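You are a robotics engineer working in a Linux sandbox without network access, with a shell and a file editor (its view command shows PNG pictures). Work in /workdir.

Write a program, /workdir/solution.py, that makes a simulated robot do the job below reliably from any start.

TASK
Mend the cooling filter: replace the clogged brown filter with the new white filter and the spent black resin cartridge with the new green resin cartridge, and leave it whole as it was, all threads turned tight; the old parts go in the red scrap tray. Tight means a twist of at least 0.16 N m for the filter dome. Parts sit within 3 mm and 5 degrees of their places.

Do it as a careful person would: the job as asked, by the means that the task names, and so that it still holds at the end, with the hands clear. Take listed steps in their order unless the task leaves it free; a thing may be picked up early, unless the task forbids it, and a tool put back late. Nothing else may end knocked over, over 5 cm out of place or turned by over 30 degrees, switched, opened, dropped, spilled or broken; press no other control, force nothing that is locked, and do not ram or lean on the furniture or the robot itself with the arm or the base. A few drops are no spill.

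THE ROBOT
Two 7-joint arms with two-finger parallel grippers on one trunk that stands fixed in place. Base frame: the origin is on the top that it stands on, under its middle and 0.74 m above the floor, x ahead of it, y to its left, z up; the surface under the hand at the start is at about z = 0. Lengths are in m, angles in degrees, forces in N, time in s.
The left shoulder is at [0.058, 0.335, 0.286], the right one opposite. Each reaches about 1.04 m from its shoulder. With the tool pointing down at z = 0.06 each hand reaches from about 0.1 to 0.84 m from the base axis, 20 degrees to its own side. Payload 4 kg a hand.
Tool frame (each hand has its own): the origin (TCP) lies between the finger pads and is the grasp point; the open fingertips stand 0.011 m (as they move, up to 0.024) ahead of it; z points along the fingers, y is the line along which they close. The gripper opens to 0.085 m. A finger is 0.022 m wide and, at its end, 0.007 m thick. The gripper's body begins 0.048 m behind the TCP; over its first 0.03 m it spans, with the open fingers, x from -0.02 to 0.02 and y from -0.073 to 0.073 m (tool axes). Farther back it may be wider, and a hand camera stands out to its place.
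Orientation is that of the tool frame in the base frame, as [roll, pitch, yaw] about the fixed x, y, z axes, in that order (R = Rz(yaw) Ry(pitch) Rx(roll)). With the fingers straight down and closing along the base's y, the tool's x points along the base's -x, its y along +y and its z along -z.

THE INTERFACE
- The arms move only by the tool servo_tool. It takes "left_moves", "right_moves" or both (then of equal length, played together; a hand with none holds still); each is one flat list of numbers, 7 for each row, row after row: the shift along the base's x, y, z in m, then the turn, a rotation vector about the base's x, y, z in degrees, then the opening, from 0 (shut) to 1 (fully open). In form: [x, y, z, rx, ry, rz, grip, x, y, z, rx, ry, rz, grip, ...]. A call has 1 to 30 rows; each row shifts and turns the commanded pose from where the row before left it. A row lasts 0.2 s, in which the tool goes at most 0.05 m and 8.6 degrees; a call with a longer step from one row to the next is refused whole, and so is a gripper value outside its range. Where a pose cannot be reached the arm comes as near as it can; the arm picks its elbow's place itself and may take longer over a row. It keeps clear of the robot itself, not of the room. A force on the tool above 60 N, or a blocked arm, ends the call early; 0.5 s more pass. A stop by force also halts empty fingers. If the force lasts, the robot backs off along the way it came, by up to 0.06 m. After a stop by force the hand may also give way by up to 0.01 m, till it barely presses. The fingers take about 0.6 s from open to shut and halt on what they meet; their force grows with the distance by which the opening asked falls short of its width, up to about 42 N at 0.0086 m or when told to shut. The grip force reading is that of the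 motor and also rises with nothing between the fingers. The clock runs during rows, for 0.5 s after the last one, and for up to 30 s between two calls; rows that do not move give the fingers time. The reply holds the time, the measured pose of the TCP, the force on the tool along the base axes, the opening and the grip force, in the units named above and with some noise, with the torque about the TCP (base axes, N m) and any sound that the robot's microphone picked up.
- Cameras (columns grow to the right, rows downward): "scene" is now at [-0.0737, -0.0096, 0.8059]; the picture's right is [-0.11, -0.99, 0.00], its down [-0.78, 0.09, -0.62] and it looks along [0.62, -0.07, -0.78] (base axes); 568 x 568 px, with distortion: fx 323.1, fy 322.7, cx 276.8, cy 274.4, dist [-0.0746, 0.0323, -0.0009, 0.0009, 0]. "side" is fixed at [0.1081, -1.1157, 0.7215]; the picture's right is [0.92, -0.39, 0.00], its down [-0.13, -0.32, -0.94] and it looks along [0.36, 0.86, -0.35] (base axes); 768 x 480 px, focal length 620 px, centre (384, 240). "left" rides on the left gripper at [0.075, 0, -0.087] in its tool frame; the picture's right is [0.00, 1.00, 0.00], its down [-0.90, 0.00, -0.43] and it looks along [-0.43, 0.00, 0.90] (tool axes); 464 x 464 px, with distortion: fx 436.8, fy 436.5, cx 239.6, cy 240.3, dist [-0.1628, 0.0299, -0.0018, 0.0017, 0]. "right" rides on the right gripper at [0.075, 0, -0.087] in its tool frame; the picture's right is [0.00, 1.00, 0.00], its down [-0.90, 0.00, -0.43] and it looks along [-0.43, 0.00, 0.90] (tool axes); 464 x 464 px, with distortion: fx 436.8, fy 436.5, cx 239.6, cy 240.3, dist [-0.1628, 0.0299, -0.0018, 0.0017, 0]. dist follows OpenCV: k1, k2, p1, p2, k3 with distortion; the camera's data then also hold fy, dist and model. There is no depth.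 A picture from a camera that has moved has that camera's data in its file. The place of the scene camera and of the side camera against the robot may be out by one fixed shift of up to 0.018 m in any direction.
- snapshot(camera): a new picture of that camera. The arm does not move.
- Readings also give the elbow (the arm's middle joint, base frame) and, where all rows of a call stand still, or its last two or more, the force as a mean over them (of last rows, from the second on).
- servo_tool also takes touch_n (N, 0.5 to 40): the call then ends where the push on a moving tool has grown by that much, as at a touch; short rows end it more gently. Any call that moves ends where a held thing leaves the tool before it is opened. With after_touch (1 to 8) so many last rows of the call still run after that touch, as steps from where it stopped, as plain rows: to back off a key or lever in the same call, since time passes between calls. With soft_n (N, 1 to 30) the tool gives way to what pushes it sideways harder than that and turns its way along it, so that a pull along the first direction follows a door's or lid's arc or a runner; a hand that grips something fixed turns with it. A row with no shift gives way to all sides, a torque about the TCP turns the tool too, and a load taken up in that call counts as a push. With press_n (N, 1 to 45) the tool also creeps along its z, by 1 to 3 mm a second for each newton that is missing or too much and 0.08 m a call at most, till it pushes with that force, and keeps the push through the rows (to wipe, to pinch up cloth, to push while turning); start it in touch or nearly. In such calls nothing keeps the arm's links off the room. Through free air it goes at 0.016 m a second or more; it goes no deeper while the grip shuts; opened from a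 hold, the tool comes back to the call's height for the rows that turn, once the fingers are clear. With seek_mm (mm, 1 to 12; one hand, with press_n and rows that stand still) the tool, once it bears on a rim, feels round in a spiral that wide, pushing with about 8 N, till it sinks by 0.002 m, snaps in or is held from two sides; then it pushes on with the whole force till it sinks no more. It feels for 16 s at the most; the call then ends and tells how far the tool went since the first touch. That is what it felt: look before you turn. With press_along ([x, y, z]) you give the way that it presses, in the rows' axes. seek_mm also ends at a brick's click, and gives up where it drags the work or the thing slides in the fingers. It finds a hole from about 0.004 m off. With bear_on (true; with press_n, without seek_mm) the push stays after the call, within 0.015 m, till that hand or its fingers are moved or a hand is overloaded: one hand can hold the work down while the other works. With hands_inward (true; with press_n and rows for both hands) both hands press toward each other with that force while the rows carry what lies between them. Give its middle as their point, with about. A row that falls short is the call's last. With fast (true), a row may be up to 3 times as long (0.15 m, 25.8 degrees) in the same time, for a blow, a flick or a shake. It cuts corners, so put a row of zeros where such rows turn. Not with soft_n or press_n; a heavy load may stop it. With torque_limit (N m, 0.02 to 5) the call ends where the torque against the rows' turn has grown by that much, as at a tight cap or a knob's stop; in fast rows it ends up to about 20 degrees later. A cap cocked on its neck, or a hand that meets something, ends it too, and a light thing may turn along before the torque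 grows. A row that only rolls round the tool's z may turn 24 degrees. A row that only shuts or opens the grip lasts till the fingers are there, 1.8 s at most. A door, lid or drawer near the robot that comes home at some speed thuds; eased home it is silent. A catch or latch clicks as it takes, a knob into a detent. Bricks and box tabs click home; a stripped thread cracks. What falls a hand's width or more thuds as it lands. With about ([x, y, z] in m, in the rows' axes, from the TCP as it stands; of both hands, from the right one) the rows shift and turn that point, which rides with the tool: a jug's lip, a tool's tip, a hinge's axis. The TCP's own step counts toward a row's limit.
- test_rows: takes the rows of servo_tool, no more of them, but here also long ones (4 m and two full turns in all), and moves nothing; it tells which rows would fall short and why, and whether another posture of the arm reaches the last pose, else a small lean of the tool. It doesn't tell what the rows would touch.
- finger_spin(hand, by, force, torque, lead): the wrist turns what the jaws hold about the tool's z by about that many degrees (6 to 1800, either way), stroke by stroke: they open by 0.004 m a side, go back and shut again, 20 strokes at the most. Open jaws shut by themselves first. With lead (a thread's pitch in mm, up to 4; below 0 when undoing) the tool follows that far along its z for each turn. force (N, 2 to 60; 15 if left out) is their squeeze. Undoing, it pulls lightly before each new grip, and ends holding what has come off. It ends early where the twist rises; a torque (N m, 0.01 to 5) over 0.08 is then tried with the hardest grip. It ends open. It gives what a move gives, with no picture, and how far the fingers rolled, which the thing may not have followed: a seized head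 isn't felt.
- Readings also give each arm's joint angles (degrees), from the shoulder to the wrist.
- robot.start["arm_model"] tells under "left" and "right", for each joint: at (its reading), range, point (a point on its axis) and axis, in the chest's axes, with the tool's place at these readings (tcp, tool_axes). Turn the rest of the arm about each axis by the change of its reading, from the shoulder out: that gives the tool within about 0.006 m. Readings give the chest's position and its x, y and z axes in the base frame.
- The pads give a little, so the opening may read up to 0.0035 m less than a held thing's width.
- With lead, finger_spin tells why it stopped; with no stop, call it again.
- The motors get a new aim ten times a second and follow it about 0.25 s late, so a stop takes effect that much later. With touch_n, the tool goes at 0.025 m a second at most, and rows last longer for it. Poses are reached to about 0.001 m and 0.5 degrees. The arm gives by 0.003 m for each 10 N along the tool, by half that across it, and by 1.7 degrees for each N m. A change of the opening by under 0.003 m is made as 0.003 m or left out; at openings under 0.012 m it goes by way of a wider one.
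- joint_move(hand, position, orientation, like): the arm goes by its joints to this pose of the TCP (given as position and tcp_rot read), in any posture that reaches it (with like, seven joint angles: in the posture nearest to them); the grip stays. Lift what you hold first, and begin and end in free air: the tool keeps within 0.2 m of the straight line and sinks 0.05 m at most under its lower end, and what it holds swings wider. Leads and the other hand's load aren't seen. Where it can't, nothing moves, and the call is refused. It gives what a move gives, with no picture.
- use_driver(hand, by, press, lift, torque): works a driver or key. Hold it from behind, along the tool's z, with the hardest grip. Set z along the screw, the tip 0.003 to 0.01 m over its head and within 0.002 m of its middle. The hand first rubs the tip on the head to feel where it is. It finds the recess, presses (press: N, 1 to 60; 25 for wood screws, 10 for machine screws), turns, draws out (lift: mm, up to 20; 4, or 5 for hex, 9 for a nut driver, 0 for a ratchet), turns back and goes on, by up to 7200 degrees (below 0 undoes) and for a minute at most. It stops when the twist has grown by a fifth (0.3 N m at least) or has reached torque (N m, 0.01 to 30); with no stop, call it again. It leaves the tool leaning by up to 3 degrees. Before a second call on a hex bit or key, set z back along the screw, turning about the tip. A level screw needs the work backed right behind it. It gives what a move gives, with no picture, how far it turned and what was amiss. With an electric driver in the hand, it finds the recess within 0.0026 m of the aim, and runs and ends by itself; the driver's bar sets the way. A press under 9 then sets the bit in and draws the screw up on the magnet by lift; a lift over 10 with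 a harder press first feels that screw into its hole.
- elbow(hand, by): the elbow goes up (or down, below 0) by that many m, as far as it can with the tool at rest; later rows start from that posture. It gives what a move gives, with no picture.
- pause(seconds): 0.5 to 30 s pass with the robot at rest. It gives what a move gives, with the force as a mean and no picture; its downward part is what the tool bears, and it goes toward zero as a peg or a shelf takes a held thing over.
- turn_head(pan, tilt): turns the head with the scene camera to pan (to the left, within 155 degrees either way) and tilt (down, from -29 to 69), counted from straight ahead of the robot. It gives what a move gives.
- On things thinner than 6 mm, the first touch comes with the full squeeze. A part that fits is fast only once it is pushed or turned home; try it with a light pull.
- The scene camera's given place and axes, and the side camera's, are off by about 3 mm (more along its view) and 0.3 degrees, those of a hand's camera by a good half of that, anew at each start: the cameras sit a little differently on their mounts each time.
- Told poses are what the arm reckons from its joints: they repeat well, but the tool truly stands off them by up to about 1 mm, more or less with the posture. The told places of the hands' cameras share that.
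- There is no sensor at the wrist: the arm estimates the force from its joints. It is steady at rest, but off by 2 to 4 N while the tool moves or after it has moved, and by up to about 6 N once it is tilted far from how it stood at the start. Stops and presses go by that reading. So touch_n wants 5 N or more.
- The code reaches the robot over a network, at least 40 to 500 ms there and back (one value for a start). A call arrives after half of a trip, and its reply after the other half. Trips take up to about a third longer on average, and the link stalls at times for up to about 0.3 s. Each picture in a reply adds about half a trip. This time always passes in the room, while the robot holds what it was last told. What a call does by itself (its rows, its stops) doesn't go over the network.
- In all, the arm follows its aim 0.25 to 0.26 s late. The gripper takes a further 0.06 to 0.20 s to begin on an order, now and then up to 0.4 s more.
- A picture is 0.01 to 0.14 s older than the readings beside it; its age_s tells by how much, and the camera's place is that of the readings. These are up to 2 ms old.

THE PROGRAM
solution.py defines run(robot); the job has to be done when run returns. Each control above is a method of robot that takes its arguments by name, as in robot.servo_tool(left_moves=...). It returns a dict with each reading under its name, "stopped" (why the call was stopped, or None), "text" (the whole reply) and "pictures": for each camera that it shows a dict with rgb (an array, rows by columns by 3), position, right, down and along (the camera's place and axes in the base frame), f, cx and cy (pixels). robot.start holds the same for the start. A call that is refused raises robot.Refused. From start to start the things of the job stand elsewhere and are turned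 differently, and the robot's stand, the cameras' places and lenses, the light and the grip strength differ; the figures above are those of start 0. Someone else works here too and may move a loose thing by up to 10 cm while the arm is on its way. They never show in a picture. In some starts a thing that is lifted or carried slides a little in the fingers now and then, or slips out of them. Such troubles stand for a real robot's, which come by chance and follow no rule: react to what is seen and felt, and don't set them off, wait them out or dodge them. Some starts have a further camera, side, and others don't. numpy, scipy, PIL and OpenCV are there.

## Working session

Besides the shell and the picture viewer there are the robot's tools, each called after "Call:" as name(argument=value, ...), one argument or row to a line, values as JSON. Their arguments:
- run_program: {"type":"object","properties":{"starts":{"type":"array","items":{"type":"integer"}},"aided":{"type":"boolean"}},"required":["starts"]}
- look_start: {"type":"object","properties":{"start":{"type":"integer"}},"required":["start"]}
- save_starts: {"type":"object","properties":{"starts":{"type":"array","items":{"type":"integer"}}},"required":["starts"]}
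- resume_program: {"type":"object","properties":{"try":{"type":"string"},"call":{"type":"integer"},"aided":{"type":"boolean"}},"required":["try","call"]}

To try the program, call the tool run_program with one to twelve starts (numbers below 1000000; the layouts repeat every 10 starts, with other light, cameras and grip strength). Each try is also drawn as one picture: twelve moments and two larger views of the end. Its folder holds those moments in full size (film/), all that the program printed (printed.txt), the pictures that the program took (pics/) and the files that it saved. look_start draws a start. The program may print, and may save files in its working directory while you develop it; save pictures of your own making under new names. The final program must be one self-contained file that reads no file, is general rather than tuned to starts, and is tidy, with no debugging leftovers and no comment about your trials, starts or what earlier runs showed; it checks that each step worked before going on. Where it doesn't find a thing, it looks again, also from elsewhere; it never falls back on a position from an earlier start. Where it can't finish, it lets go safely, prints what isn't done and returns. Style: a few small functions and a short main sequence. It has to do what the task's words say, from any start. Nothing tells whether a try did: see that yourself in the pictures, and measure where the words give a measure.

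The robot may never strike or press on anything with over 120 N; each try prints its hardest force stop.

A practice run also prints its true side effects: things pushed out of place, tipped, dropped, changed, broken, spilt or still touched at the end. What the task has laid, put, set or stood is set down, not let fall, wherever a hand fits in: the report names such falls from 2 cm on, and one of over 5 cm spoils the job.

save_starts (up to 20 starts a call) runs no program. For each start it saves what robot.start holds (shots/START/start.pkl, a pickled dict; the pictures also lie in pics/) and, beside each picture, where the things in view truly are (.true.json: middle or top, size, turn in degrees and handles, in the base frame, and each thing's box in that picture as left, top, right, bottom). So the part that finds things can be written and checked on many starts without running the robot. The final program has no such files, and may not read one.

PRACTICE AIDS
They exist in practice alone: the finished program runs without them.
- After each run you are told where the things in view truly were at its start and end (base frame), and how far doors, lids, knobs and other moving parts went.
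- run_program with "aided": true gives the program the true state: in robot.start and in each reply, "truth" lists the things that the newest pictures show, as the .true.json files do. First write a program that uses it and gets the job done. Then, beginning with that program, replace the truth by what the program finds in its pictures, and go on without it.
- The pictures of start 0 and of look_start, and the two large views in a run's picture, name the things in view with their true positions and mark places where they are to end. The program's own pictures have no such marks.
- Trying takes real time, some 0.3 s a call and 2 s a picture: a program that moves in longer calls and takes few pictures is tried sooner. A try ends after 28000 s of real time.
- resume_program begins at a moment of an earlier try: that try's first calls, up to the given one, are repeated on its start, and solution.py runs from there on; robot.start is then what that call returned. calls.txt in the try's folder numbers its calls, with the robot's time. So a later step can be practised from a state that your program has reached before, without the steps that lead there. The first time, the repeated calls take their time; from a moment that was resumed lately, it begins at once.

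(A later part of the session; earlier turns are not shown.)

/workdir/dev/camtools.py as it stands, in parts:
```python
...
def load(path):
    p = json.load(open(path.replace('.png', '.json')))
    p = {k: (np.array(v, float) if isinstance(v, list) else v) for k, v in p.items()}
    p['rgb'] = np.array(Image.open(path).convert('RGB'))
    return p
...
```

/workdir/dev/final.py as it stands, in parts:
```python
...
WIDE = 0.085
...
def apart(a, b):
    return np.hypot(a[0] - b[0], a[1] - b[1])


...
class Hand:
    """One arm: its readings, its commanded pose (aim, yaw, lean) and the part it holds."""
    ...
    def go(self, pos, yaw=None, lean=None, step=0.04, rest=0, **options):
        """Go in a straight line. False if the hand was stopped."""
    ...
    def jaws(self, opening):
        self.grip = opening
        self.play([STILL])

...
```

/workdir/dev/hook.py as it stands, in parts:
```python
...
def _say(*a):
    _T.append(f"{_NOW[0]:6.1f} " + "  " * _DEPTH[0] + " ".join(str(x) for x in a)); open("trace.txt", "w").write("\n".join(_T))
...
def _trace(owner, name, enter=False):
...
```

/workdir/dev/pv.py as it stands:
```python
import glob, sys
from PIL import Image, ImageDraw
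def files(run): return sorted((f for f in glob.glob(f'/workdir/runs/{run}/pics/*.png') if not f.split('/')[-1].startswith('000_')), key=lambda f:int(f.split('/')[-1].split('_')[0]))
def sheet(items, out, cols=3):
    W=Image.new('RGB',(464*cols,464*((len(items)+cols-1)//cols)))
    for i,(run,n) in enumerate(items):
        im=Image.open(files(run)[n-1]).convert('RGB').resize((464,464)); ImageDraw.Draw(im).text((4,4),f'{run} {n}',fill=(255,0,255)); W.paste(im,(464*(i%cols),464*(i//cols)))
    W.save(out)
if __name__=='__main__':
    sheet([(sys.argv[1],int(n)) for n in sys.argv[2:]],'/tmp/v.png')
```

```bash
cd /workdir/dev && cat t11.py; echo ------; cat t12.py; echo -----; cat data.py
```

```text
from t9 import *
test('cap','hold0',None,lambda c:Cap('b',c,'blue'),T('dome'),jit=0.005)
for tag,k in (('survey',2),('calib',0),('bar_reach0',None),('barpark_left',None),('end',None)): test('bar',tag,k,lambda c:Bar('b',c),T('bar'),True)
test('tray','survey',0,lambda c:ScrapTray('b',[0.46,0.28,0.035,0]),T('red scrap'),True)
test('tray','tray',None,lambda c:ScrapTray('b',[0.46,0.28,0.035,0]),T('red scrap'),True)
------
from t9 import *
from types import SimpleNamespace as NS
# two-view measure, in-hand, negatives
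for cls,tag,names in ((Bar,'bar',['bar']),(Bar,'barback',['bar']),(Dome,'dome',['dome']*2),(Dome,'parked',['dome']*2),(Cartridge,'old',['brown','black']),(Cartridge,'new',['white','green'])):
    E=[];miss=[];N=[]
    for k,n in enumerate(names):
        for e0,e1 in zip(find(tag+'_reach0',k=k),find(tag+'_reach1',k=k)):
            c=T(n)(e0); v0,v1=view(e0),view(e1)
            p=cls('x',c+[0,0,rng.uniform(-.004,.004),0],'blue' if n=='dome' else n); f=p.find(v0)
            if f is None: miss.append(e0['run']); continue
            p.pose=f; m=measure(p,v0,v1)
            if m is None: miss.append((e0['run'],round(Q[-1],2))); continue
            E.append(err(e0,m,c,cls is Bar))
            for d in (0.012,0.03):
                v2=view(e1); v2.eye=v2.eye+d*heading(rng.uniform(0,360)); m=measure(p,v0,v2); N.append((Q[-1],m is not None))
    report('measure '+tag,E,miss); N=np.array(N); print('      negatives: max q',N[:,0].max().round(2),'accepted',N[:,1].sum())
for cls,tags,names in ((Bar,'barback_over|barpark_low',['bar']),(Bar,'barback_touch',['bar']),(Dome,'domeon_near|domepark_low',['dome']),(Dome,'domeon_seated',['dome']),(Cartridge,'new_near|new_seated',['white','green']),(Cartridge,'scrap_low',['brown','black'])):
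    for n in names:
        E=[]
        for e in find(tags):
            c=T(n)(e)
            if c is None or np.linalg.norm(c[:3]-e['pos'])>0.03: continue
            h=NS(load=cls('x',c),look=lambda:view(e),pos=np.array(e['pos']),yaw=e['yaw']); Q.clear(); m=in_hand(h); Q.append(max(Q))
            E.append(err(e,m,c,cls is Bar))
        report('held '+n+' '+tags,E,[])
-----
import json, glob, os, re, numpy as np
from PIL import Image, ImageDraw
import sys; sys.path.insert(0, '/workdir/dev')
from camtools import load
def entries(run):
    L = json.load(open(f'{run}/log.json'))
    P = [p for p in sorted(glob.glob(f'{run}/pics/*.png')) if not os.path.basename(p).startswith('000') and ('left' in p or 'right' in p)]
    assert len(P) == len(L), (run, len(P), len(L))
    for e, p in zip(L, P): e['path'] = p; e['run'] = run.split('/')[-1]
    return L
RUNS = sorted(glob.glob('/workdir/runs/01[67]_*'))
def find(tag, runs=None, k=None):
    out = []
    for r in runs or RUNS:
        es = [e for e in entries(r) if re.fullmatch(tag, e['tag'])]
        out += es if k is None else es[k:k + 1]
    return out
def sheet(ims, labels, out, cols=4, scale=1.0):
    ims = [Image.fromarray(m) if isinstance(m, np.ndarray) else m for m in ims]
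    ims = [m.resize((int(m.width * scale), int(m.height * scale)), Image.LANCZOS) for m in ims]
    w = max(m.width for m in ims); h = max(m.height for m in ims)
    W = Image.new('RGB', (w * min(cols, len(ims)), h * ((len(ims) + cols - 1) // cols)))
    for i, m in enumerate(ims):
        m = m.convert('RGB'); d = ImageDraw.Draw(m); d.rectangle((0, 0, 6 * len(labels[i]) + 4, 12), fill=(0, 0, 0)); d.text((2, 0), labels[i], fill=(255, 255, 255))
        W.paste(m, (w * (i % cols), h * (i // cols)))
    W.save(out)
def show(es, out, cols=4, scale=1.0):
    sheet([Image.open(e['path']) for e in es], [e['run'][4:] + ' ' + e['tag'] for e in es], out, cols, scale)
```

```bash
cd /workdir/dev && cat > inject.py <<'EOF'

# ================= fault injection (aided practice only) =================
for _n in ("stand_up", "set_down"): _trace(globals(), _n, True)
_trace(globals(), "pinch"); _trace(Fallen, "find")
_PLAN, _CARRY, _RNG = {}, [0], [None]
_bring = bring
def bring(hand, part, *a):
    _CARRY[0] += 1
    return _bring(hand, part, *a)
_travel = Hand.travel
def _travel2(s, pos, yaw):
    if s.load and _CARRY[0] in _PLAN and apart(pos, s.aim) > 0.03:
        share = _PLAN.pop(_CARRY[0])
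        s.go(s.aim + share * (np.array(pos) - s.aim), s.yaw + share * (yaw - s.yaw))
        _say("!! INJECT drop", s.load.name, s.pos)
        d = 0.01 * (np.array(pos) - s.aim) / max(np.linalg.norm(np.array(pos) - s.aim), 0.01)
        s.robot.servo_tool(**{f"{s.name}_moves": [*map(float, d), 0, 0, 0, s.load.opening / WIDE] * 3 + [0, 0, 0, 0, 0, 0, s.load.opening / WIDE] * 3})
        s.jaws(0)
    _travel(s, pos, yaw)
Hand.travel = _travel2
_run = run
def run(robot):
    rng = np.random.default_rng(int(1e4 * abs(sum(robot.start["left_position"]) + robot.start["pictures"]["left"]["f"])))
    for k in rng.choice(CARRIES, COUNT, replace=False): _PLAN[int(k)] = rng.uniform(0.2, 1)
    _say("plan", _PLAN)
    _run(robot)
CARRIES, COUNT = np.arange(2, 10), 3
EOF
cat final.py hook.py inject.py > ../solution.py; (timeout 550 python3 t9.py > /tmp/t9.out 2>&1; cat /tmp/t9.out | cut -c1-190)
```

```text
block survey                       n 14 miss [('start148', None), ('start8', None)] mean [-0.82 -0.5   0.   -0.04  0.94] sd [1.36 1.46 0.   0.32] max [3.54 4.32 0.   0.67] minq 0.74
block calib                        n 16 miss [] mean [-0.2  -0.51  0.   -0.05  0.91] sd [1.05 1.05 0.   0.26] max [1.99 3.41 0.   0.48] minq 0.62
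block calib                        n 16 miss [] mean [-1.2  -0.41  0.   -0.13  0.92] sd [1.45 1.26 0.   0.24] max [3.83 2.88 0.   0.5 ] minq 0.68
block barback_beside               n 12 miss [] mean [-0.1  -0.23  0.   -0.02  0.96] sd [0.48 0.48 0.   0.21] max [1.22 1.24 0.   0.39] minq 0.92
cap hold0                          n 16 miss [] mean [ 0.09 -0.03  0.    0.    0.87] sd [0.94 0.78 0.   0.  ] max [1.83 2.67 0.   0.  ] minq 0.42
dome dome_reach0                   n 32 miss [] mean [ 0.57 -0.09  0.    0.    0.98] sd [0.53 0.46 0.   0.  ] max [2.01 0.97 0.   0.  ] minq 0.89
dome parked_reach0                 n 28 miss [] mean [0.36 0.02 0.   0.   0.94] sd [0.45 0.39 0.   0.  ] max [1.25 0.84 0.   0.  ] minq 0.88
dome domepark_left                 n 31 miss [] mean [0.36 0.09 0.   0.   0.95] sd [0.47 0.42 0.   0.  ] max [1.34 1.01 0.   0.  ] minq 0.9
dome dome_done                     n 28 miss [] mean [ 0.52 -0.12  0.    0.    0.99] sd [0.59 0.45 0.   0.  ] max [1.9  1.04 0.   0.  ] minq 0.91
bar survey                         n 16 miss [] mean [0.68 0.05 0.   0.09 0.7 ] sd [0.83 0.94 0.   0.42] max [1.99 2.44 0.   1.05] minq 0.59
bar calib                          n 16 miss [] mean [0.76 0.27 0.   0.15 0.68] sd [0.6  0.39 0.   0.31] max [2.19 1.22 0.   0.61] minq 0.61
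bar calib                          n 16 miss [] mean [0.35 0.38 0.   0.11 0.72] sd [0.58 0.55 0.   0.33] max [1.8  1.66 0.   0.75] minq 0.63
bar bar_reach0                     n 16 miss [] mean [ 0.28  0.95  0.   -0.03  0.67] sd [0.66 0.56 0.   0.43] max [1.89 2.4  0.   1.22] minq 0.52
bar barpark_left                   n 16 miss [] mean [ 0.35  0.1   0.   -0.06  0.9 ] sd [0.66 0.37 0.   0.26] max [2.37 0.62 0.   0.58] minq 0.83
bar barback_reach0                 n 14 miss [] mean [ 0.18  0.11  0.   -0.06  0.87] sd [0.34 0.47 0.   0.29] max [0.82 0.85 0.   0.57] minq 0.75
bar end                            n 13 miss [] mean [ 0.2   0.03  0.   -0.08  0.72] sd [0.47 0.61 0.   0.25] max [0.95 1.13 0.   0.41] minq 0.62
white survey                       n 16 miss [] mean [ 0.38 -0.06  0.    0.    0.89] sd [1.   0.67 0.   0.  ] max [2.51 1.64 0.   0.  ] minq 0.76
green survey                       n 16 miss [] mean [0.68 0.34 0.   0.   0.95] sd [0.94 0.76 0.   0.  ] max [2.59 2.31 0.   0.  ] minq 0.85
brown old_reach0                   n 15 miss [] mean [ 0.35 -0.13  0.    0.    0.88] sd [0.51 0.48 0.   0.  ] max [1.13 0.86 0.   0.  ] minq 0.82
black old_reach0                   n 15 miss [] mean [0.27 0.03 0.   0.   0.8 ] sd [0.45 0.49 0.   0.  ] max [1.   0.96 0.   0.  ] minq 0.7
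white new_reach0                   n 15 miss [] mean [ 0.15 -0.11  0.    0.    0.96] sd [0.46 0.33 0.   0.  ] max [1.14 0.54 0.   0.  ] minq 0.92
green new_reach0                   n 15 miss [] mean [ 0.09 -0.09  0.    0.    0.9 ] sd [0.41 0.52 0.   0.  ] max [1.07 1.25 0.   0.  ] minq 0.78
white domeon_beside                n 14 miss [] mean [ 0.02 -0.08  0.    0.    0.88] sd [0.54 0.31 0.   0.  ] max [1.31 0.69 0.   0.  ] minq 0.8
green domeon_beside                n 14 miss [] mean [ 0.04 -0.02  0.    0.    0.89] sd [0.54 0.5  0.   0.  ] max [1.36 1.04 0.   0.  ] minq 0.82
brown scrap_left                   n 15 miss [] mean [0.45 0.01 0.   0.   0.97] sd [0.54 0.45 0.   0.  ] max [1.29 0.9  0.   0.  ] minq 0.89
black scrap_left                   n 15 miss [] mean [0.18 0.17 0.   0.   0.98] sd [0.6  0.37 0.   0.  ] max [1.16 1.04 0.   0.  ] minq 0.95
socket new_over                    n 15 miss [] mean [ 0.04 -0.12  0.    0.    0.98] sd [0.42 0.61 0.   0.  ] max [0.8  1.41 0.   0.  ] minq 0.93
socket new_over                    n 14 miss [] mean [-0.08 -0.17  0.    0.    0.96] sd [0.55 0.54 0.   0.  ] max [1.32 1.09 0.   0.  ] minq 0.93
tray survey                        n 16 miss [] mean [-2.33  0.5   0.    0.06  0.94] sd [1.83 0.94 0.   0.66] max [6.25 2.94 0.   1.  ] minq 0.94
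tray tray                          n 30 miss [] mean [-0.35  0.46  0.   -0.13  0.94] sd [0.85 0.86 0.   0.62] max [2.33 2.76 0.   1.  ] minq 0.94
```

Call:
run_program(
  starts=[0,1],
  aided=true,
)

```text
start 0: the program ran to its end; ended at 293 s after 165 calls; force stops 0; side effects: none; picture: runs/022_start0/film.png
truly, at the start (base frame, m): cooling filter block middle [0.486, -0.047, 0.074], turned 112.0 degrees; new white filter middle [0.466, -0.336, 0.047], turned 68.0 degrees; new green resin cartridge middle [0.493, -0.269, 0.047], turned 68.0 degrees; filter dome middle [0.501, -0.105, 0.095], turned 112.0 degrees; filter dome middle [0.455, 0.006, 0.095], turned 112.0 degrees; yellow locking bar middle [0.478, -0.05, 0.148], turned 112.0 degrees; clogged brown filter middle [0.501, -0.105, 0.081], turned 112.0 degrees; spent black resin cartridge middle [0.455, 0.006, 0.081], turned 112.0 degrees; red scrap tray top [0.516, 0.221, 0.004], turned 91.0 degrees; red scrap tray middle [0.516, 0.221, 0.018], turned 91.0 degrees; spares tray middle [0.48, -0.302, 0.007], turned 68.0 degrees; cooling filter leaflet middle [0.17, -0.056, 0.133], turned 87.0 degrees
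truly, at the end (base frame, m): cooling filter block middle [0.485, -0.047, 0.074], turned 112.0 degrees; new white filter middle [0.466, -0.336, 0.047], turned 68.0 degrees; new green resin cartridge middle [0.493, -0.269, 0.047], turned 68.0 degrees; filter dome middle [0.351, -0.116, 0.027], turned 87.0 degrees; filter dome middle [0.455, 0.005, 0.095], turned 112.0 degrees; yellow locking bar middle [0.334, -0.447, 0.017], turned 91.0 degrees; clogged brown filter middle [0.5, -0.106, 0.081], turned 112.0 degrees; spent black resin cartridge middle [0.455, 0.005, 0.081], turned 112.0 degrees; red scrap tray top [0.516, 0.221, 0.004], turned 91.0 degrees; spares tray middle [0.48, -0.302, 0.007], turned 68.0 degrees; red scrap tray middle [0.516, 0.221, 0.018], turned 91.0 degrees
Stopped: the right hand can't get to [ 0.41 -0.59  0.28]. Not done: unscrew the domes; replace the filter; replace the resin cartridge; screw the domes on tight; put the locking bar back.

start 1: the program ran to its end; ended at 1281 s after 645 calls; force stops 0; side effects: none; picture: runs/022_start1/film.png
truly, at the start (base frame, m): cooling filter block middle [0.508, 0.051, 0.074], turned 65.0 degrees; new white filter middle [0.491, -0.268, 0.047], turned 110.0 degrees; new green resin cartridge middle [0.467, -0.2, 0.047], turned 110.0 degrees; filter dome middle [0.475, 0.0, 0.095], turned 65.0 degrees; filter dome middle [0.527, 0.108, 0.095], turned 65.0 degrees; yellow locking bar middle [0.501, 0.054, 0.148], turned 65.0 degrees; clogged brown filter middle [0.475, 0.0, 0.081], turned 65.0 degrees; spent black resin cartridge middle [0.527, 0.108, 0.081], turned 65.0 degrees; red scrap tray top [0.488, 0.308, 0.004], turned 80.0 degrees; red scrap tray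 middle [0.488, 0.308, 0.018], turned 80.0 degrees; spares tray middle [0.479, -0.234, 0.007], turned 110.0 degrees; cooling filter leaflet middle [0.178, -0.02, 0.133], turned 90.0 degrees
truly, at the end (base frame, m): cooling filter block middle [0.509, 0.051, 0.074], turned 65.0 degrees; new white filter middle [0.476, 0.0, 0.081], turned 85.0 degrees; new green resin cartridge middle [0.467, -0.196, 0.047], turned 111.0 degrees; filter dome middle [0.34, -0.052, 0.057], turned -13.0 degrees; filter dome middle [0.336, 0.05, 0.057], turned -131.0 degrees; yellow locking bar middle [0.331, -0.4, 0.017], turned 90.0 degrees; clogged brown filter middle [0.512, 0.358, 0.023], turned 4.0 degrees; spent black resin cartridge middle [0.34, 0.447, 0.043], turned 79.0 degrees; red scrap tray top [0.486, 0.31, 0.004], turned 81.0 degrees; red scrap tray middle [0.486, 0.31, 0.018], turned 81.0 degrees; spares tray middle [0.48, -0.23, 0.007], turned 110.0 degrees
Stopped: the black cartridge is not to be seen. Not done: replace the resin cartridge; screw the domes on tight; put the locking bar back.
```

```bash
cd /workdir/runs && sed -n '/INJECT/,$p' 022_start0/trace.txt | cut -c1-200 | head -70; echo; echo =========; sed -n '/INJECT/,$p' 022_start1/trace.txt | grep -vE 'roll |= press' | cut -c1-170 | head -90
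```

```text
 193.7   !! INJECT drop dome [ 0.4295 -0.1135  0.3114]
 196.8   !! bare_spot(R) Dropped('the dome slipped out of the fingers')
 196.8   > take(R dome)
 199.2     = find(dome) None q 0.87 pic 24
 200.9     = find(dome) None q 0.3 pic 25
 202.9     = find(dome) None q 0.3 pic 26
 205.0     = find(dome) None q 0.3 pic 27
 207.7     = find(dome) None q 0.3 pic 28
 210.0     = find(dome) None q 0.21 pic 29
 210.0     > stand_up(R dome)
 212.2       = find(dome) [ 0.3814 -0.1802  0.0232 60.2473] q 0.21 pic 30
 214.1       = find(dome) [ 0.3808 -0.18    0.0258 60.3032] q 0.25 pic 31
 238.1       = feel(R 0.015) True [ 0.3732 -0.193   0.0188] -299.5 0.0608 ([0.2, -0.7, -0.4], 0.02, [19, 36, -6, 126, 11, 18, -154])
 240.7       = pinch(R dome 0) True [ 0.3734 -0.1932  0.0218] -299.5 0.05 ([0.3, -0.2, -2.0], 0.06, [19, 36, -6, 126, 11, 19, -154])
 243.9       > set_down(R (0.45, 0.3) -90 85)
 257.0         = bare_spot(R (0.45, 0.3)) [ 0.4139 -0.5867  0.113   0.    ] [ 0.3696 -0.4489  0.3403] 0.0 0.05 ([0.8, 1.8, -1.6], 0.19, [-80, 41, -107, 96, 39, 97, 152])
 265.2            ? move retried right 3 [ 0.4139 -0.5867  0.28  ] [ 0.4136 -0.5872  0.2806] (-90, 85) ([-0.4, 0.4, -4.8], -0.4, [-78, 85, -82, 50, 1, 118, 97])
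 265.2       !! set_down(R (0.45, 0.3) -90 85) Stuck("the right hand can't get to [ 0.41 -0.59  0.28]")
 265.2     !! stand_up(R dome) Stuck("the right hand can't get to [ 0.41 -0.59  0.28]")
 265.2     !! grasp(R dome) Stuck("the right hand can't get to [ 0.41 -0.59  0.28]")
 265.2   !! take(R dome) Stuck("the right hand can't get to [ 0.41 -0.59  0.28]")
 265.2 !! bring(R dome) Stuck("the right hand can't get to [ 0.41 -0.59  0.28]")
 265.2 > let_go(L)
 267.3 < let_go(L) None [0.4202 0.3799 0.3198] 0.0 0.0624 ([0.2, 0.3, -2.2], -0.22, [-58, 18, -66, 94, 16, 79, 170])
 267.3 > let_go(R)
 267.3   > set_down(R)
 271.5     = bare_spot(R ()) [ 0.3348 -0.1202  0.113   0.    ] [ 0.3689 -0.1194  0.3405] 0.0 0.05 ([0.1, 0.6, -1.0], 0.13, [-20, 37, -95, 89, 37, 93, 106])
 286.7     = feel(R 0.015) True [ 0.3343 -0.1199  0.0214] 0.1 0.0496 ([-0.5, 0.7, -0.3], -0.12, [-4, 57, -63, 124, 72, 52, 74])
 289.8   < set_down(R) None [ 0.3336 -0.1206  0.2809] 0.1 0.0624 ([0.2, 0.6, -2.6], -0.03, [-21, 37, -95, 102, 37, 83, 100])
 292.9 < let_go(R) None [ 0.4206 -0.3801  0.3197] 0.0 0.0624 ([-0.2, 1.6, -2.3], 0.01, [-59, 49, -108, 94, 47, 101, 134])

=========
 223.6   !! INJECT drop dome [ 0.409  -0.077   0.3179]
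 227.0   !! bare_spot(R) Dropped('the dome slipped out of the fingers')
 227.0   > take(R dome)
 231.1     = find(dome) None q 0.82 pic 24
 233.2     = find(dome) None q 0.82 pic 25
 235.6     = find(dome) None q 0.82 pic 26
 238.1     = find(dome) None q 0.82 pic 27
 241.5     = find(dome) None q 0.82 pic 28
 244.2     = find(dome) None q 0.82 pic 29
 244.2     > stand_up(R dome)
 248.0       = find(dome) [  0.481   -0.0934   0.0255 196.3557] q 0.21 pic 30
 250.7       = find(dome) [  0.4795  -0.0933   0.0254 196.3893] q 0.74 pic 31
 270.5       = feel(R 0.015) True [ 0.4937 -0.0892  0.0564] -163.4 0.0605 ([1.3, -1.0, 0.8], -0.12, [9, 47, -32, 94, 32, 47, -38])
 275.1       = pinch(R dome 0) False [ 0.4948 -0.0876  0.063 ] -163.4 0.0607 ([-0.7, 1.1, -0.9], -0.08, [10, 47, -32, 94, 31, 49, -39])
 296.2       = feel(R 0.015) True [ 0.4939 -0.089   0.0562] 16.1 0.0612 ([1.4, -2.3, 1.2], -0.04, [-7, 66, -71, 94, 65, 70, 118])
 301.3       = pinch(R dome 180) False [ 0.4945 -0.0889  0.0628] 16.1 0.0607 ([1.4, 0.7, -0.8], -0.01, [-6, 65, -70, 93, 65, 72, 118])
 301.3     < stand_up(R dome) None [ 0.4945 -0.0889  0.0628] 16.1 0.0607 ([1.4, 0.7, -0.8], -0.01, [-6, 65, -70, 93, 65, 72, 118])
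 301.3     = grasp(R dome) False [ 0.4945 -0.0889  0.0628] 16.1 0.0607 ([1.4, 0.7, -0.8], -0.01, [-6, 65, -70, 93, 65, 72, 118])
 308.1     = find(dome) None q 0.74 pic 32
 310.3     = find(dome) None q 0.74 pic 33
 312.6     = find(dome) None q 0.74 pic 34
 315.9     = find(dome) None q 0.74 pic 35
 319.8     = find(dome) None q 0.74 pic 36
 322.7     = find(dome) None q 0.74 pic 37
 322.7     > stand_up(R dome)
 326.4       = find(dome) [  0.4801  -0.093    0.026  196.2102] q 0.76 pic 38
 346.4       = feel(R 0.015) True [ 0.4948 -0.0907  0.0563] -163.7 0.0607 ([0.4, -0.4, 0.6], -0.03, [10, 47, -30, 94, 29, 47, -36])
 351.7       = pinch(R dome 0) False [ 0.4967 -0.0898  0.0659] -163.7 0.0616 ([0.8, -1.0, -0.7], -0.03, [11, 46, -29, 94, 29, 48, -37])
 373.9       = feel(R 0.015) True [ 0.4949 -0.0875  0.0565] 16.0 0.0616 ([1.1, -1.5, 2.3], -0.11, [-6, 64, -68, 93, 63, 68, 119])
 379.1       = pinch(R dome 180) False [ 0.4959 -0.0884  0.0686] 16.0 0.0616 ([0.2, 0.4, 0.6], -0.1, [-5, 63, -68, 92, 62, 70, 120])
 379.1     < stand_up(R dome) None [ 0.4959 -0.0884  0.0686] 16.0 0.0616 ([0.2, 0.4, 0.6], -0.1, [-5, 63, -68, 92, 62, 70, 120])
 379.1     = grasp(R dome) False [ 0.4959 -0.0884  0.0686] 16.0 0.0616 ([0.2, 0.4, 0.6], -0.1, [-5, 63, -68, 92, 62, 70, 120])
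 386.0     = find(dome) None q 0.76 pic 39
 388.2     = find(dome) None q 0.76 pic 40
 390.6     = find(dome) None q 0.76 pic 41
 393.1     = find(dome) None q 0.76 pic 42
 397.1     = find(dome) None q 0.38 pic 43
 400.6     = find(dome) None q 0.38 pic 44
 400.6     > stand_up(R dome)
 404.3       = find(dome) [  0.4877  -0.1174   0.0264 201.2412] q 0.68 pic 45
 406.6       = find(dome) [  0.4879  -0.1169   0.0253 200.9306] q 0.71 pic 46
 427.5       = feel(R 0.015) True [ 0.5009 -0.1114  0.0317] -158.9 0.062 ([0.7, 0.7, 2.8], -0.02, [10, 48, -27, 96, 30, 43, -30])
 430.4       = pinch(R dome 0) True [ 0.5014 -0.1113  0.0353] -158.9 0.0499 ([-0.6, -0.4, 5.2], -0.05, [9, 48, -27, 96, 30, 43, -30])
 433.8       > set_down(R (0.45, 0.3) -90 85)
 442.1         = bare_spot(R (0.45, 0.3)) [ 0.3328 -0.2369  0.113   0.    ] [ 0.3692 -0.3009  0.3384] 0.0 0.0499 ([1.0, -0.6, -0.5], 0.0, [-65, 23, -96, 99, 23, 85, 146])
 460.7         = feel(R 0.015) True [ 0.3315 -0.2374  0.0754] -89.4 0.0495 ([0.9, -2.3, 0.4], 0.33, [-69, 85, -40, 116, -19, 52, 149])
 464.2       < set_down(R (0.45, 0.3) -90 85) None [ 0.3317 -0.2378  0.2796] -89.4 0.0627 ([2.0, -2.9, -2.5], 0.56, [-76, 58, -58, 124, -33, 63, 135])
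 464.2     < stand_up(R dome) None [ 0.3317 -0.2378  0.2796] -89.4 0.0627 ([2.0, -2.9, -2.5], 0.56, [-76, 58, -58, 124, -33, 63, 135])
 464.2     = grasp(R dome) False [ 0.3317 -0.2378  0.2796] -89.4 0.0627 ([2.0, -2.9, -2.5], 0.56, [-76, 58, -58, 124, -33, 63, 135])
 469.5     = find(dome) [ 0.3302 -0.2384  0.113   0.    ] q 1.0 pic 49
 479.6     = feel(R 0.11800000000000001) False [ 0.331  -0.2383  0.1177] 0.0 0.0627 ([0.5, -0.5, 1.1], 0.01, [-26, 27, -58, 130, 36, 41, 122])
 479.6     = measure(dome) [ 0.3302 -0.2385  0.1134  0.    ] q 0.77 pic 50
 484.9     = grasp(R dome) True [ 0.3304 -0.2376  0.1191] 0.0 0.0396 ([0.7, -1.9, 4.0], -0.08, [-26, 27, -58, 130, 36, 41, 122])
 486.3     = feel(R 0.13337610736096855) False [ 0.3299 -0.2377  0.1329] 0.0 0.0396 ([1.3, -0.5, -2.5], -0.08, [-29, 25, -61, 129, 33, 43, 125])
 486.3     = loosen(dome R) None [ 0.3299 -0.2377  0.1329] 0.0 0.0396 ([1.3, -0.5, -2.5], -0.08, [-29, 25, -61, 129, 33, 43, 125])
 488.6   < take(R dome) None [ 0.3297 -0.2379  0.2802] 0.0 0.0396 ([-0.4, 0.2, -0.8], -0.14, [-63, 10, -90, 111, 11, 69, 149])
 490.4   = bare_spot(R) [ 0.3411 -0.0503  0.113   0.    ] [ 0.3703 -0.1203  0.3399] 0.0 0.0396 ([1.7, -1.4, -3.3], -0.12, [-17, 21, -72, 89, 20, 84, 125])
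 501.7   = feel(R 0.158) False [ 0.3416 -0.0499  0.1569] 0.0 0.0396 ([-1.2, 0.0, 0.5], -0.06, [6, 35, -57, 108, 35, 57, 101])
 501.7   = in_hand(R) [ 0.3415 -0.0498  0.1518  0.    ] [ 0.3416 -0.0499  0.1569] 0.0 0.0396 ([-1.2, 0.0, 0.5], -0.06, [6, 35, -57, 108, 35, 57, 101]) q 0.55 pic 52
 509.9   = feel(R 0.10600000000000001) True [ 0.3402 -0.0505  0.1188] 0.1 0.0396 ([0.8, -0.9, 1.2], -0.03, [9, 38, -53, 111, 39, 51, 98])
 509.9   = in_hand(R) [ 0.3402 -0.0504  0.1139  0.1002] [ 0.3402 -0.0505  0.1188] 0.1 0.0396 ([0.8, -0.9, 1.2], -0.03, [9, 38, -53, 111, 39, 51, 98]) q 0.15 pic 53
 509.9   = lower(R [ 0.3411 -0.0503  0.113   0.    ]) True [ 0.3402 -0.0505  0.1188] 0.1 0.0396 ([0.8, -0.9, 1.2], -0.03, [9, 38, -53, 111, 39, 51, 98])
 515.2   = measure(dome) [ 0.3404 -0.0514  0.1132  0.    ] q 0.72 pic 55
 515.2   = stands(R dome) True [ 0.3404 -0.0505  0.2799] 0.0 0.0625 ([-0.5, 0.0, -0.1], -0.05, [0, 26, -65, 94, 24, 75, 110])
 515.2 < bring(R dome) None [ 0.3404 -0.0505  0.2799] 0.0 0.0625 ([-0.5, 0.0, -0.1], -0.05, [0, 26, -65, 94, 24, 75, 110])
 519.1 > bring(L dome)
 519.1   > take(L dome)
 523.2     = find(dome) [ 0.5279  0.1086  0.151  19.5739] q 1.0 pic 56
 533.3     = feel(L 0.156) False [0.5274 0.1078 0.1549] 19.6 0.0625 ([-0.3, -0.3, 0.1], -0.03, [2, 43, -43, 84, 31, 65, 111])
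 533.3     = measure(dome) [ 0.5275  0.1087  0.1517 19.5739] q 0.8 pic 57
 537.5     = grasp(L dome) True [0.5274 0.1087 0.157 ] 19.6 0.04 ([-1.7, 0.5, 0.7], 0.01, [2, 43, -43, 84, 31, 65, 111])
 596.4     = feel(L 0.18) False [0.5285 0.1088 0.1799] 265.0 0.04 ([1.4, 0.0, 0.2], -0.13, [62, 51, 74, 84, -49, 81, -72])
 596.4     = loosen(dome L) None [0.5285 0.1088 0.1799] 265.0 0.04 ([1.4, 0.0, 0.2], -0.13, [62, 51, 74, 84, -49, 81, -72])
 598.4   < take(L dome) None [0.5284 0.1089 0.2808] 265.0 0.04 ([-0.2, -0.2, -0.1], -0.11, [61, 45, 77, 73, -44, 93, -77])
 607.5   = bare_spot(L) [0.3371 0.0499 0.113  0.    ] [0.3703 0.1195 0.3415] 0.0 0.04 ([-0.2, 0.3, 0.6], 0.08, [53, 9, 23, 91, -3, 81, 150])
 618.8   = feel(L 0.158) False [0.337  0.0508 0.1588] 0.0 0.04 ([-0.2, -0.9, -1.0], 0.07, [60, 22, 20, 110, -10, 49, 145])
 618.8   = in_hand(L) [0.337  0.051  0.1532 0.    ] [0.337  0.0508 0.1588] 0.0 0.04 ([-0.2, -0.9, -1.0], 0.07, [60, 22, 20, 110, -10, 49, 145]) q 0.48 pic 59
 627.2   = feel(L 0.10600000000000001) True [0.3375 0.0498 0.1181] -0.2 0.04 ([0.6, -0.2, 1.8], 0.01, [58, 26, 17, 113, -11, 42, 146])
 627.2   = in_hand(L) [ 0.3374  0.05    0.1129 -0.1997] [0.3375 0.0498 0.1181] -0.2 0.04 ([0.6, -0.2, 1.8], 0.01, [58, 26, 17, 113, -11, 42, 146]) q 0.44 pic 60
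 627.2   = lower(L [0.3371 0.0499 0.113  0.    ]) True [0.3375 0.0498 0.1181] -0.2 0.04 ([0.6, -0.2, 1.8], 0.01, [58, 26, 17, 113, -11, 42, 146])
 632.4   = measure(dome) [0.3366 0.0498 0.1138 0.    ] q 0.73 pic 62
 632.4   = stands(L dome) True [0.3369 0.0504 0.2808] 0.0 0.0625 ([0.4, 0.0, 0.6], 0.08, [60, 13, 19, 97, -5, 71, 140])
 632.4 < bring(L dome) None [0.3369 0.0504 0.2808] 0.0 0.0625 ([0.4, 0.0, 0.6], 0.08, [60, 13, 19, 97, -5, 71, 140])
 637.0 > take(L brown cartridge)
 641.3   = find(brown cartridge) [ 0.4769  0.0003  0.123  19.5739] q 0.9 pic 63
 651.8   = feel(L 0.118) False [0.4766 0.0009 0.117 ] 19.6 0.0583 ([1.2, -0.5, 1.1], 0.07, [17, 47, -38, 83, 31, 61, 98])
 651.8   = measure(brown cartridge) [ 0.4769  0.0003  0.1227 19.5739] q 0.76 pic 64
 655.4   = grasp(L brown cartridge) True [0.4765 0.001  0.1178] 19.6 0.0372 ([0.9, -1.1, 4.4], 0.02, [17, 47, -38, 83, 31, 61, 98])
 658.7   = loosen(brown cartridge L) None [0.4761 0.0013 0.1252] 19.6 0.0372 ([1.7, 0.1, 0.0], -0.08, [17, 46, -39, 83, 31, 62, 98])
 660.9 < take(L brown cartridge) None [0.4758 0.0007 0.2504] 19.6 0.0372 ([0.3, -0.7, 0.2], -0.28, [16, 39, -42, 71, 25, 79, 103])
```

View /workdir/runs/022_start1/film.png

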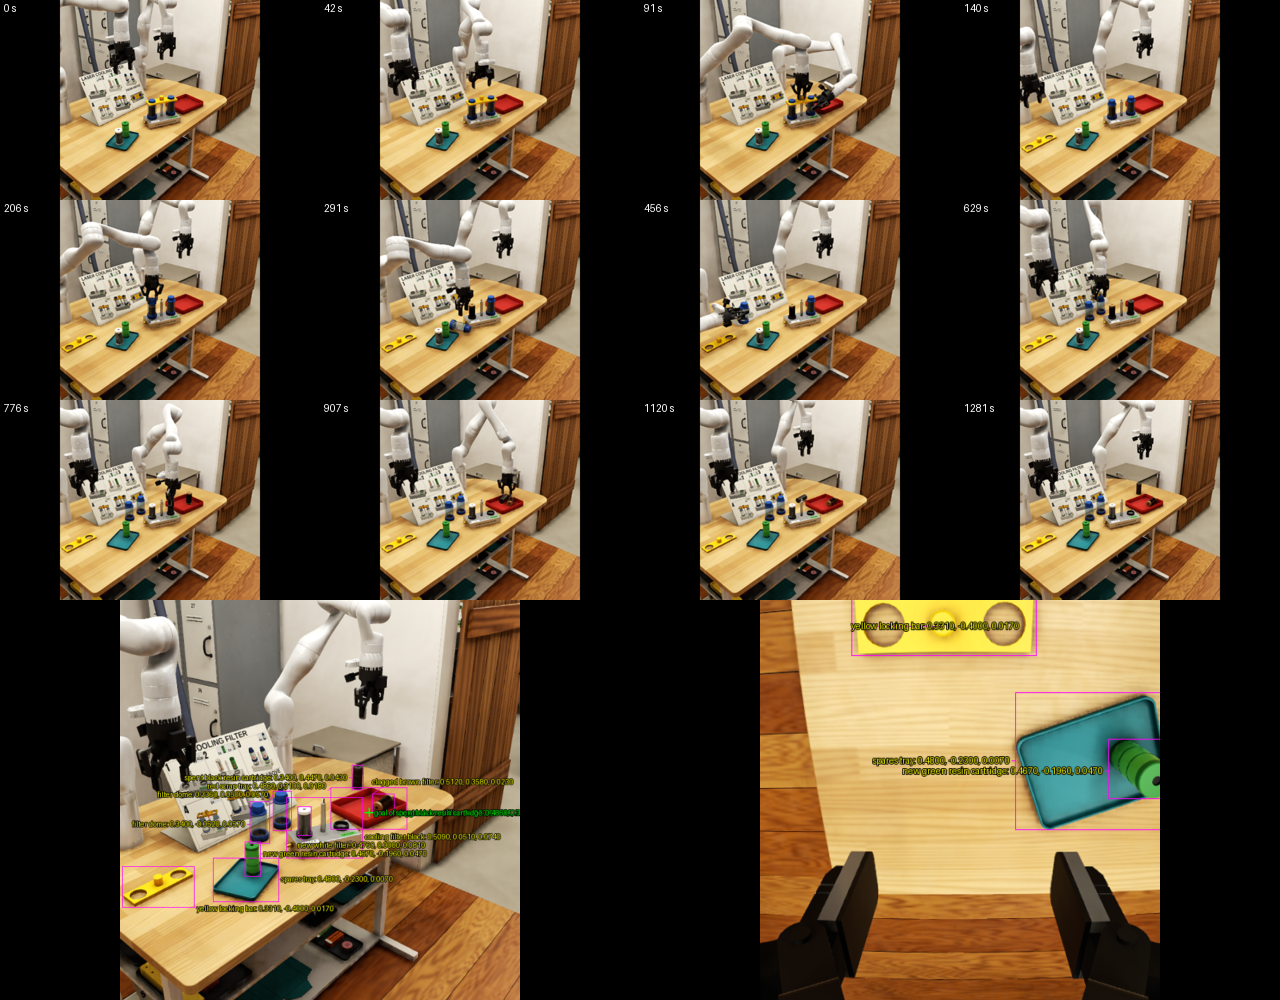

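```bash
cd /workdir/runs && sed -n '/> take(L brown/,$p' 022_start1/trace.txt | grep -vE 'roll |= press|in_hand' | sed -E 's/ \(\[.*//' | cut -c1-150 | sed -n '7,140p'
```

```text
 660.9 < take(L brown cartridge) None [0.4758 0.0007 0.2504] 19.6 0.0372
 660.9 > bring(L brown cartridge)
 663.4   = find(scrap tray) [  0.4889   0.3078   0.035  -10.    ] q 0.76 pic 65
 665.8   = find(scrap tray) [  0.4873   0.3073   0.035  -10.    ] q 0.76 pic 66
 665.8   = scrap_spot(scrap tray 1 L) [ 0.4951  0.3516  0.089  35.    ] [0.4878 0.3088 0.34  ] -10.0 0.0372
 678.4   = feel(L 0.124) False [0.4949 0.3511 0.1254] 35.0 0.0372
 686.8   = feel(L 0.07200000000000001) True [0.4953 0.3512 0.0837] 35.3 0.0372
 686.8   = lower(L [ 0.4951  0.3516  0.089  35.    ]) True [0.4953 0.3512 0.0837] 35.3 0.0372
 692.1   = measure(brown cartridge) [ 0.495   0.3509  0.0895 35.    ] q 0.79 pic 70
 692.1   = stands(L brown cartridge) True [0.4949 0.3511 0.2503] 35.0 0.0576
 692.1 < bring(L brown cartridge) None [0.4949 0.3511 0.2503] 35.0 0.0576
 694.5 > bring(R white cartridge)
 694.5   > take(R white cartridge)
 698.7     = find(white cartridge) [  0.4926  -0.2636   0.089  -45.    ] q 0.88 pic 71
 700.6     = find(white cartridge) [  0.4923  -0.2634   0.089  -45.    ] q 0.86 pic 72
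 713.3     = feel(R 0.084) False [ 0.4917 -0.263   0.0822] -45.0 0.0583
 713.3     = measure(white cartridge) [  0.4924  -0.2633   0.0892 -45.    ] q 0.81 pic 73
 719.5     = grasp(R white cartridge) True [ 0.4921 -0.2637  0.0833] -45.0 0.0372
 723.0     = loosen(white cartridge R) None [ 0.4916 -0.2638  0.0908] -45.0 0.0372
 725.5   < take(R white cartridge) None [ 0.4917 -0.2636  0.2486] -45.0 0.0372
 728.1   = find(empty socket) [  0.4755   0.0002   0.038  -70.4261] q 1.0 pic 74
 728.1   = socket_spot(empty socket R) [  0.4755   0.0002   0.123  -70.4261] [0.4766 0.0002 0.2488] -70.4 0.0372
 735.5   = feel(R 0.158) False [ 0.4758 -0.0005  0.1574] -70.4 0.0372
 742.7   = feel(R 0.106) True [0.4759 0.0005 0.1173] -70.2 0.0372
 742.7   = lower(R [  0.4755   0.0002   0.123  -70.4261]) True [0.4759 0.0005 0.1173] -70.2 0.0372
 748.2   = measure(white cartridge) [  0.476    0.0003   0.1233 -70.4261] q 0.81 pic 78
 748.2   = stands(R white cartridge) True [0.475  0.0004 0.2507] -70.4 0.0583
 748.2 < bring(R white cartridge) None [0.475  0.0004 0.2507] -70.4 0.0583
 752.4 > take(L black cartridge)
 755.9   = find(black cartridge) [ 0.5278  0.1083  0.123  19.5739] q 0.78 pic 79
 766.4   = feel(L 0.118) False [0.5279 0.108  0.1172] 19.6 0.0576
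 766.4   = measure(black cartridge) [ 0.5276  0.1086  0.1232 19.5739] q 0.66 pic 80
 772.3   = grasp(L black cartridge) True [0.5271 0.1088 0.1177] 19.6 0.0372
 775.8   = loosen(black cartridge L) None [0.5271 0.1083 0.1251] 19.6 0.0372
 778.0 < take(L black cartridge) None [0.5273 0.1088 0.2496] 19.6 0.0372
 778.0 > bring(L black cartridge)
 780.8   !! INJECT drop black cartridge [0.4887 0.3052 0.3392]
 785.0   !! scrap_spot(scrap tray -1 L) Dropped('the black cartridge slipped out of the fingers')
 785.0   > take(L black cartridge)
 788.4     = find(black cartridge) None q 0.66 pic 81
 790.7     = find(black cartridge) None q 0.66 pic 82
 793.0     = find(black cartridge) None q 0.66 pic 83
 795.5     = find(black cartridge) None q 0.66 pic 84
 798.8     = find(black cartridge) None q 0.66 pic 85
 801.6     = find(black cartridge) None q 0.66 pic 86
 801.6     > stand_up(L black cartridge)
 804.0       = find(black cartridge) [  0.4474   0.3621   0.0136 -77.619 ] q 0.84 pic 87
 806.5       = find(black cartridge) [  0.4487   0.3607   0.0125 -77.3826] q 0.88 pic 88
 829.2       = feel(L 0.015) True [0.444  0.3885 0.0565] 282.8 0.0473
 833.8       = pinch(L black cartridge 0) False [0.4446 0.3884 0.0641] 282.8 0.0475
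 853.5       = feel(L 0.015) True [0.4418 0.3914 0.0566] 102.6 0.0475
 858.2       = pinch(L black cartridge 180) False [0.4428 0.3916 0.0647] 102.6 0.0475
 858.2     < stand_up(L black cartridge) None [0.4428 0.3916 0.0647] 102.6 0.0475
 858.2     = grasp(L black cartridge) False [0.4428 0.3916 0.0647] 102.6 0.0475
 864.6     = find(black cartridge) None q 0.88 pic 89
 866.9     = find(black cartridge) None q 0.88 pic 90
 869.2     = find(black cartridge) None q 0.88 pic 91
 872.0     = find(black cartridge) None q 0.88 pic 92
 875.4     = find(black cartridge) None q 0.88 pic 93
 878.1     = find(black cartridge) None q 0.88 pic 94
 878.1     > stand_up(L black cartridge)
 880.4       = find(black cartridge) [  0.4517   0.3595   0.0177 -76.7736] q 0.93 pic 95
 903.1       = feel(L 0.015) True [0.4447 0.3901 0.0566] 283.1 0.0473
 907.5       = pinch(L black cartridge 0) False [0.4464 0.3906 0.0646] 283.1 0.0475
 927.2       = feel(L 0.015) True [0.4451 0.3898 0.0565] 103.2 0.0475
 931.7       = pinch(L black cartridge 180) False [0.4464 0.3902 0.0643] 103.2 0.0475
 931.7     < stand_up(L black cartridge) None [0.4464 0.3902 0.0643] 103.2 0.0475
 931.7     = grasp(L black cartridge) False [0.4464 0.3902 0.0643] 103.2 0.0475
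 938.0     = find(black cartridge) None q 0.93 pic 96
 940.3     = find(black cartridge) None q 0.93 pic 97
 942.7     = find(black cartridge) None q 0.93 pic 98
 945.4     = find(black cartridge) None q 0.93 pic 99
 948.6     = find(black cartridge) None q 0.93 pic 100
 951.4     = find(black cartridge) None q 0.93 pic 101
 951.4     > stand_up(L black cartridge)
 953.6       = find(black cartridge) [  0.4545   0.3589   0.0189 -76.338 ] q 0.88 pic 102
 976.5       = feel(L 0.015) True [0.4484 0.3905 0.0566] 283.6 0.0475
 980.9       = pinch(L black cartridge 0) False [0.4492 0.3909 0.0644] 283.6 0.0473
1000.7       = feel(L 0.015) True [0.4484 0.3875 0.0563] 103.8 0.0475
1005.0       = pinch(L black cartridge 180) False [0.4495 0.3882 0.0648] 103.8 0.0475
1005.0     < stand_up(L black cartridge) None [0.4495 0.3882 0.0648] 103.8 0.0475
1005.0     = grasp(L black cartridge) False [0.4495 0.3882 0.0648] 103.8 0.0475
1011.4     = find(black cartridge) None q 0.88 pic 103
1013.7     = find(black cartridge) None q 0.88 pic 104
1016.0     = find(black cartridge) None q 0.88 pic 105
1018.5     = find(black cartridge) None q 0.88 pic 106
1021.6     = find(black cartridge) None q 0.88 pic 107
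1024.3     = find(black cartridge) None q 0.88 pic 108
1024.3     > stand_up(L black cartridge)
1026.7       = find(black cartridge) [  0.4623   0.3604   0.0167 -75.785 ] q 0.97 pic 109
1049.6       = feel(L 0.015) True [0.4545 0.3891 0.0588] 284.2 0.0473
1054.4       = pinch(L black cartridge 0) False [0.4548 0.3888 0.0647] 284.2 0.0475
1077.9       = feel(L 0.015) True [0.4542 0.3888 0.0255] 103.9 0.0475
1081.0       = pinch(L black cartridge 180) True [0.4538 0.3888 0.0289] 103.9 0.0376
1084.3       > set_down(L (0.45, 0.3) 90 0)
1088.7         = bare_spot(L (0.45, 0.3)) [0.3288 0.2972 0.085  0.    ] [0.37   0.4513 0.3394] 0.0 0.0376
1105.8         = feel(L 0.015) True [0.3292 0.2981 0.0247] 90.0 0.0372
1109.4       < set_down(L (0.45, 0.3) 90 0) None [0.3288 0.2982 0.2498] 90.0 0.0581
1109.4     < stand_up(L black cartridge) None [0.3288 0.2982 0.2498] 90.0 0.0581
1109.4     = grasp(L black cartridge) False [0.3288 0.2982 0.2498] 90.0 0.0581
1113.9     = find(black cartridge) [0.4851 0.1372 0.085  0.    ] q 0.61 pic 111
1117.0     = find(black cartridge) None q 0.61 pic 112
1120.4     = find(black cartridge) [0.4593 0.1574 0.134  0.    ] q 0.61 pic 113
1123.5     = find(black cartridge) None q 0.61 pic 114
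1127.0     = find(black cartridge) None q 0.61 pic 115
1129.5     = find(black cartridge) None q 0.61 pic 116
1132.7     = find(black cartridge) None q 0.61 pic 117
1135.6     = find(black cartridge) None q 0.61 pic 118
1135.6     > stand_up(L black cartridge)
1138.3       = find(black cartridge) None q 0.3 pic 119
1140.9       = find(black cartridge) None q 0.29 pic 120
1143.6       = find(black cartridge) [ 0.3232  0.2699  0.0142 91.3888] q 0.54 pic 121
1146.8       = find(black cartridge) [  0.3262   0.2706   0.0062 -88.8666] q 0.91 pic 122
1170.5       = feel(L 0.015) True [0.3267 0.3004 0.0216] 271.3 0.0469
1173.4       = pinch(L black cartridge 0) True [0.3267 0.3    0.0251] 271.3 0.0372
1176.5       > set_down(L (0.45, 0.3) 90 85)
1185.7         = bare_spot(L (0.45, 0.3)) [0.3378 0.4496 0.085  0.    ] [0.3716 0.4477 0.3385] 0.0 0.0367
1203.2         = feel(L 0.015) True [0.3382 0.4484 0.075 ] 90.0 0.0363
1206.6       < set_down(L (0.45, 0.3) 90 85) None [0.3386 0.4477 0.2504] 90.1 0.0583
1206.6     < stand_up(L black cartridge) None [0.3386 0.4477 0.2504] 90.1 0.0583
1206.6     = grasp(L black cartridge) False [0.3386 0.4477 0.2504] 90.1 0.0583
1212.0     = find(black cartridge) None q 0.91 pic 124
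1214.2     = find(black cartridge) None q 0.91 pic 125
1216.6     = find(black cartridge) None q 0.91 pic 126
1219.1     = find(black cartridge) [0.3397 0.4467 0.085  0.    ] q 0.9 pic 127
1221.8     = find(black cartridge) None q 0.9 pic 128
1224.5     = find(black cartridge) None q 0.9 pic 129
1227.3     = find(black cartridge) None q 0.9 pic 130
1227.3     > stand_up(L black cartridge)
1229.6       = find(black cartridge) None q 0.31 pic 131
1232.3       = find(black cartridge) None q 0.27 pic 132
1235.0       = find(black cartridge) None q 0.22 pic 133
1238.0       = find(black cartridge) None q 0.43 pic 134
1241.6       = find(black cartridge) None q 0.43 pic 135
```

```bash
cd /workdir && python3 dev/pv.py 022_start1 31 88 111 113 122 124 125 127 128
```

```text
(no output)
```

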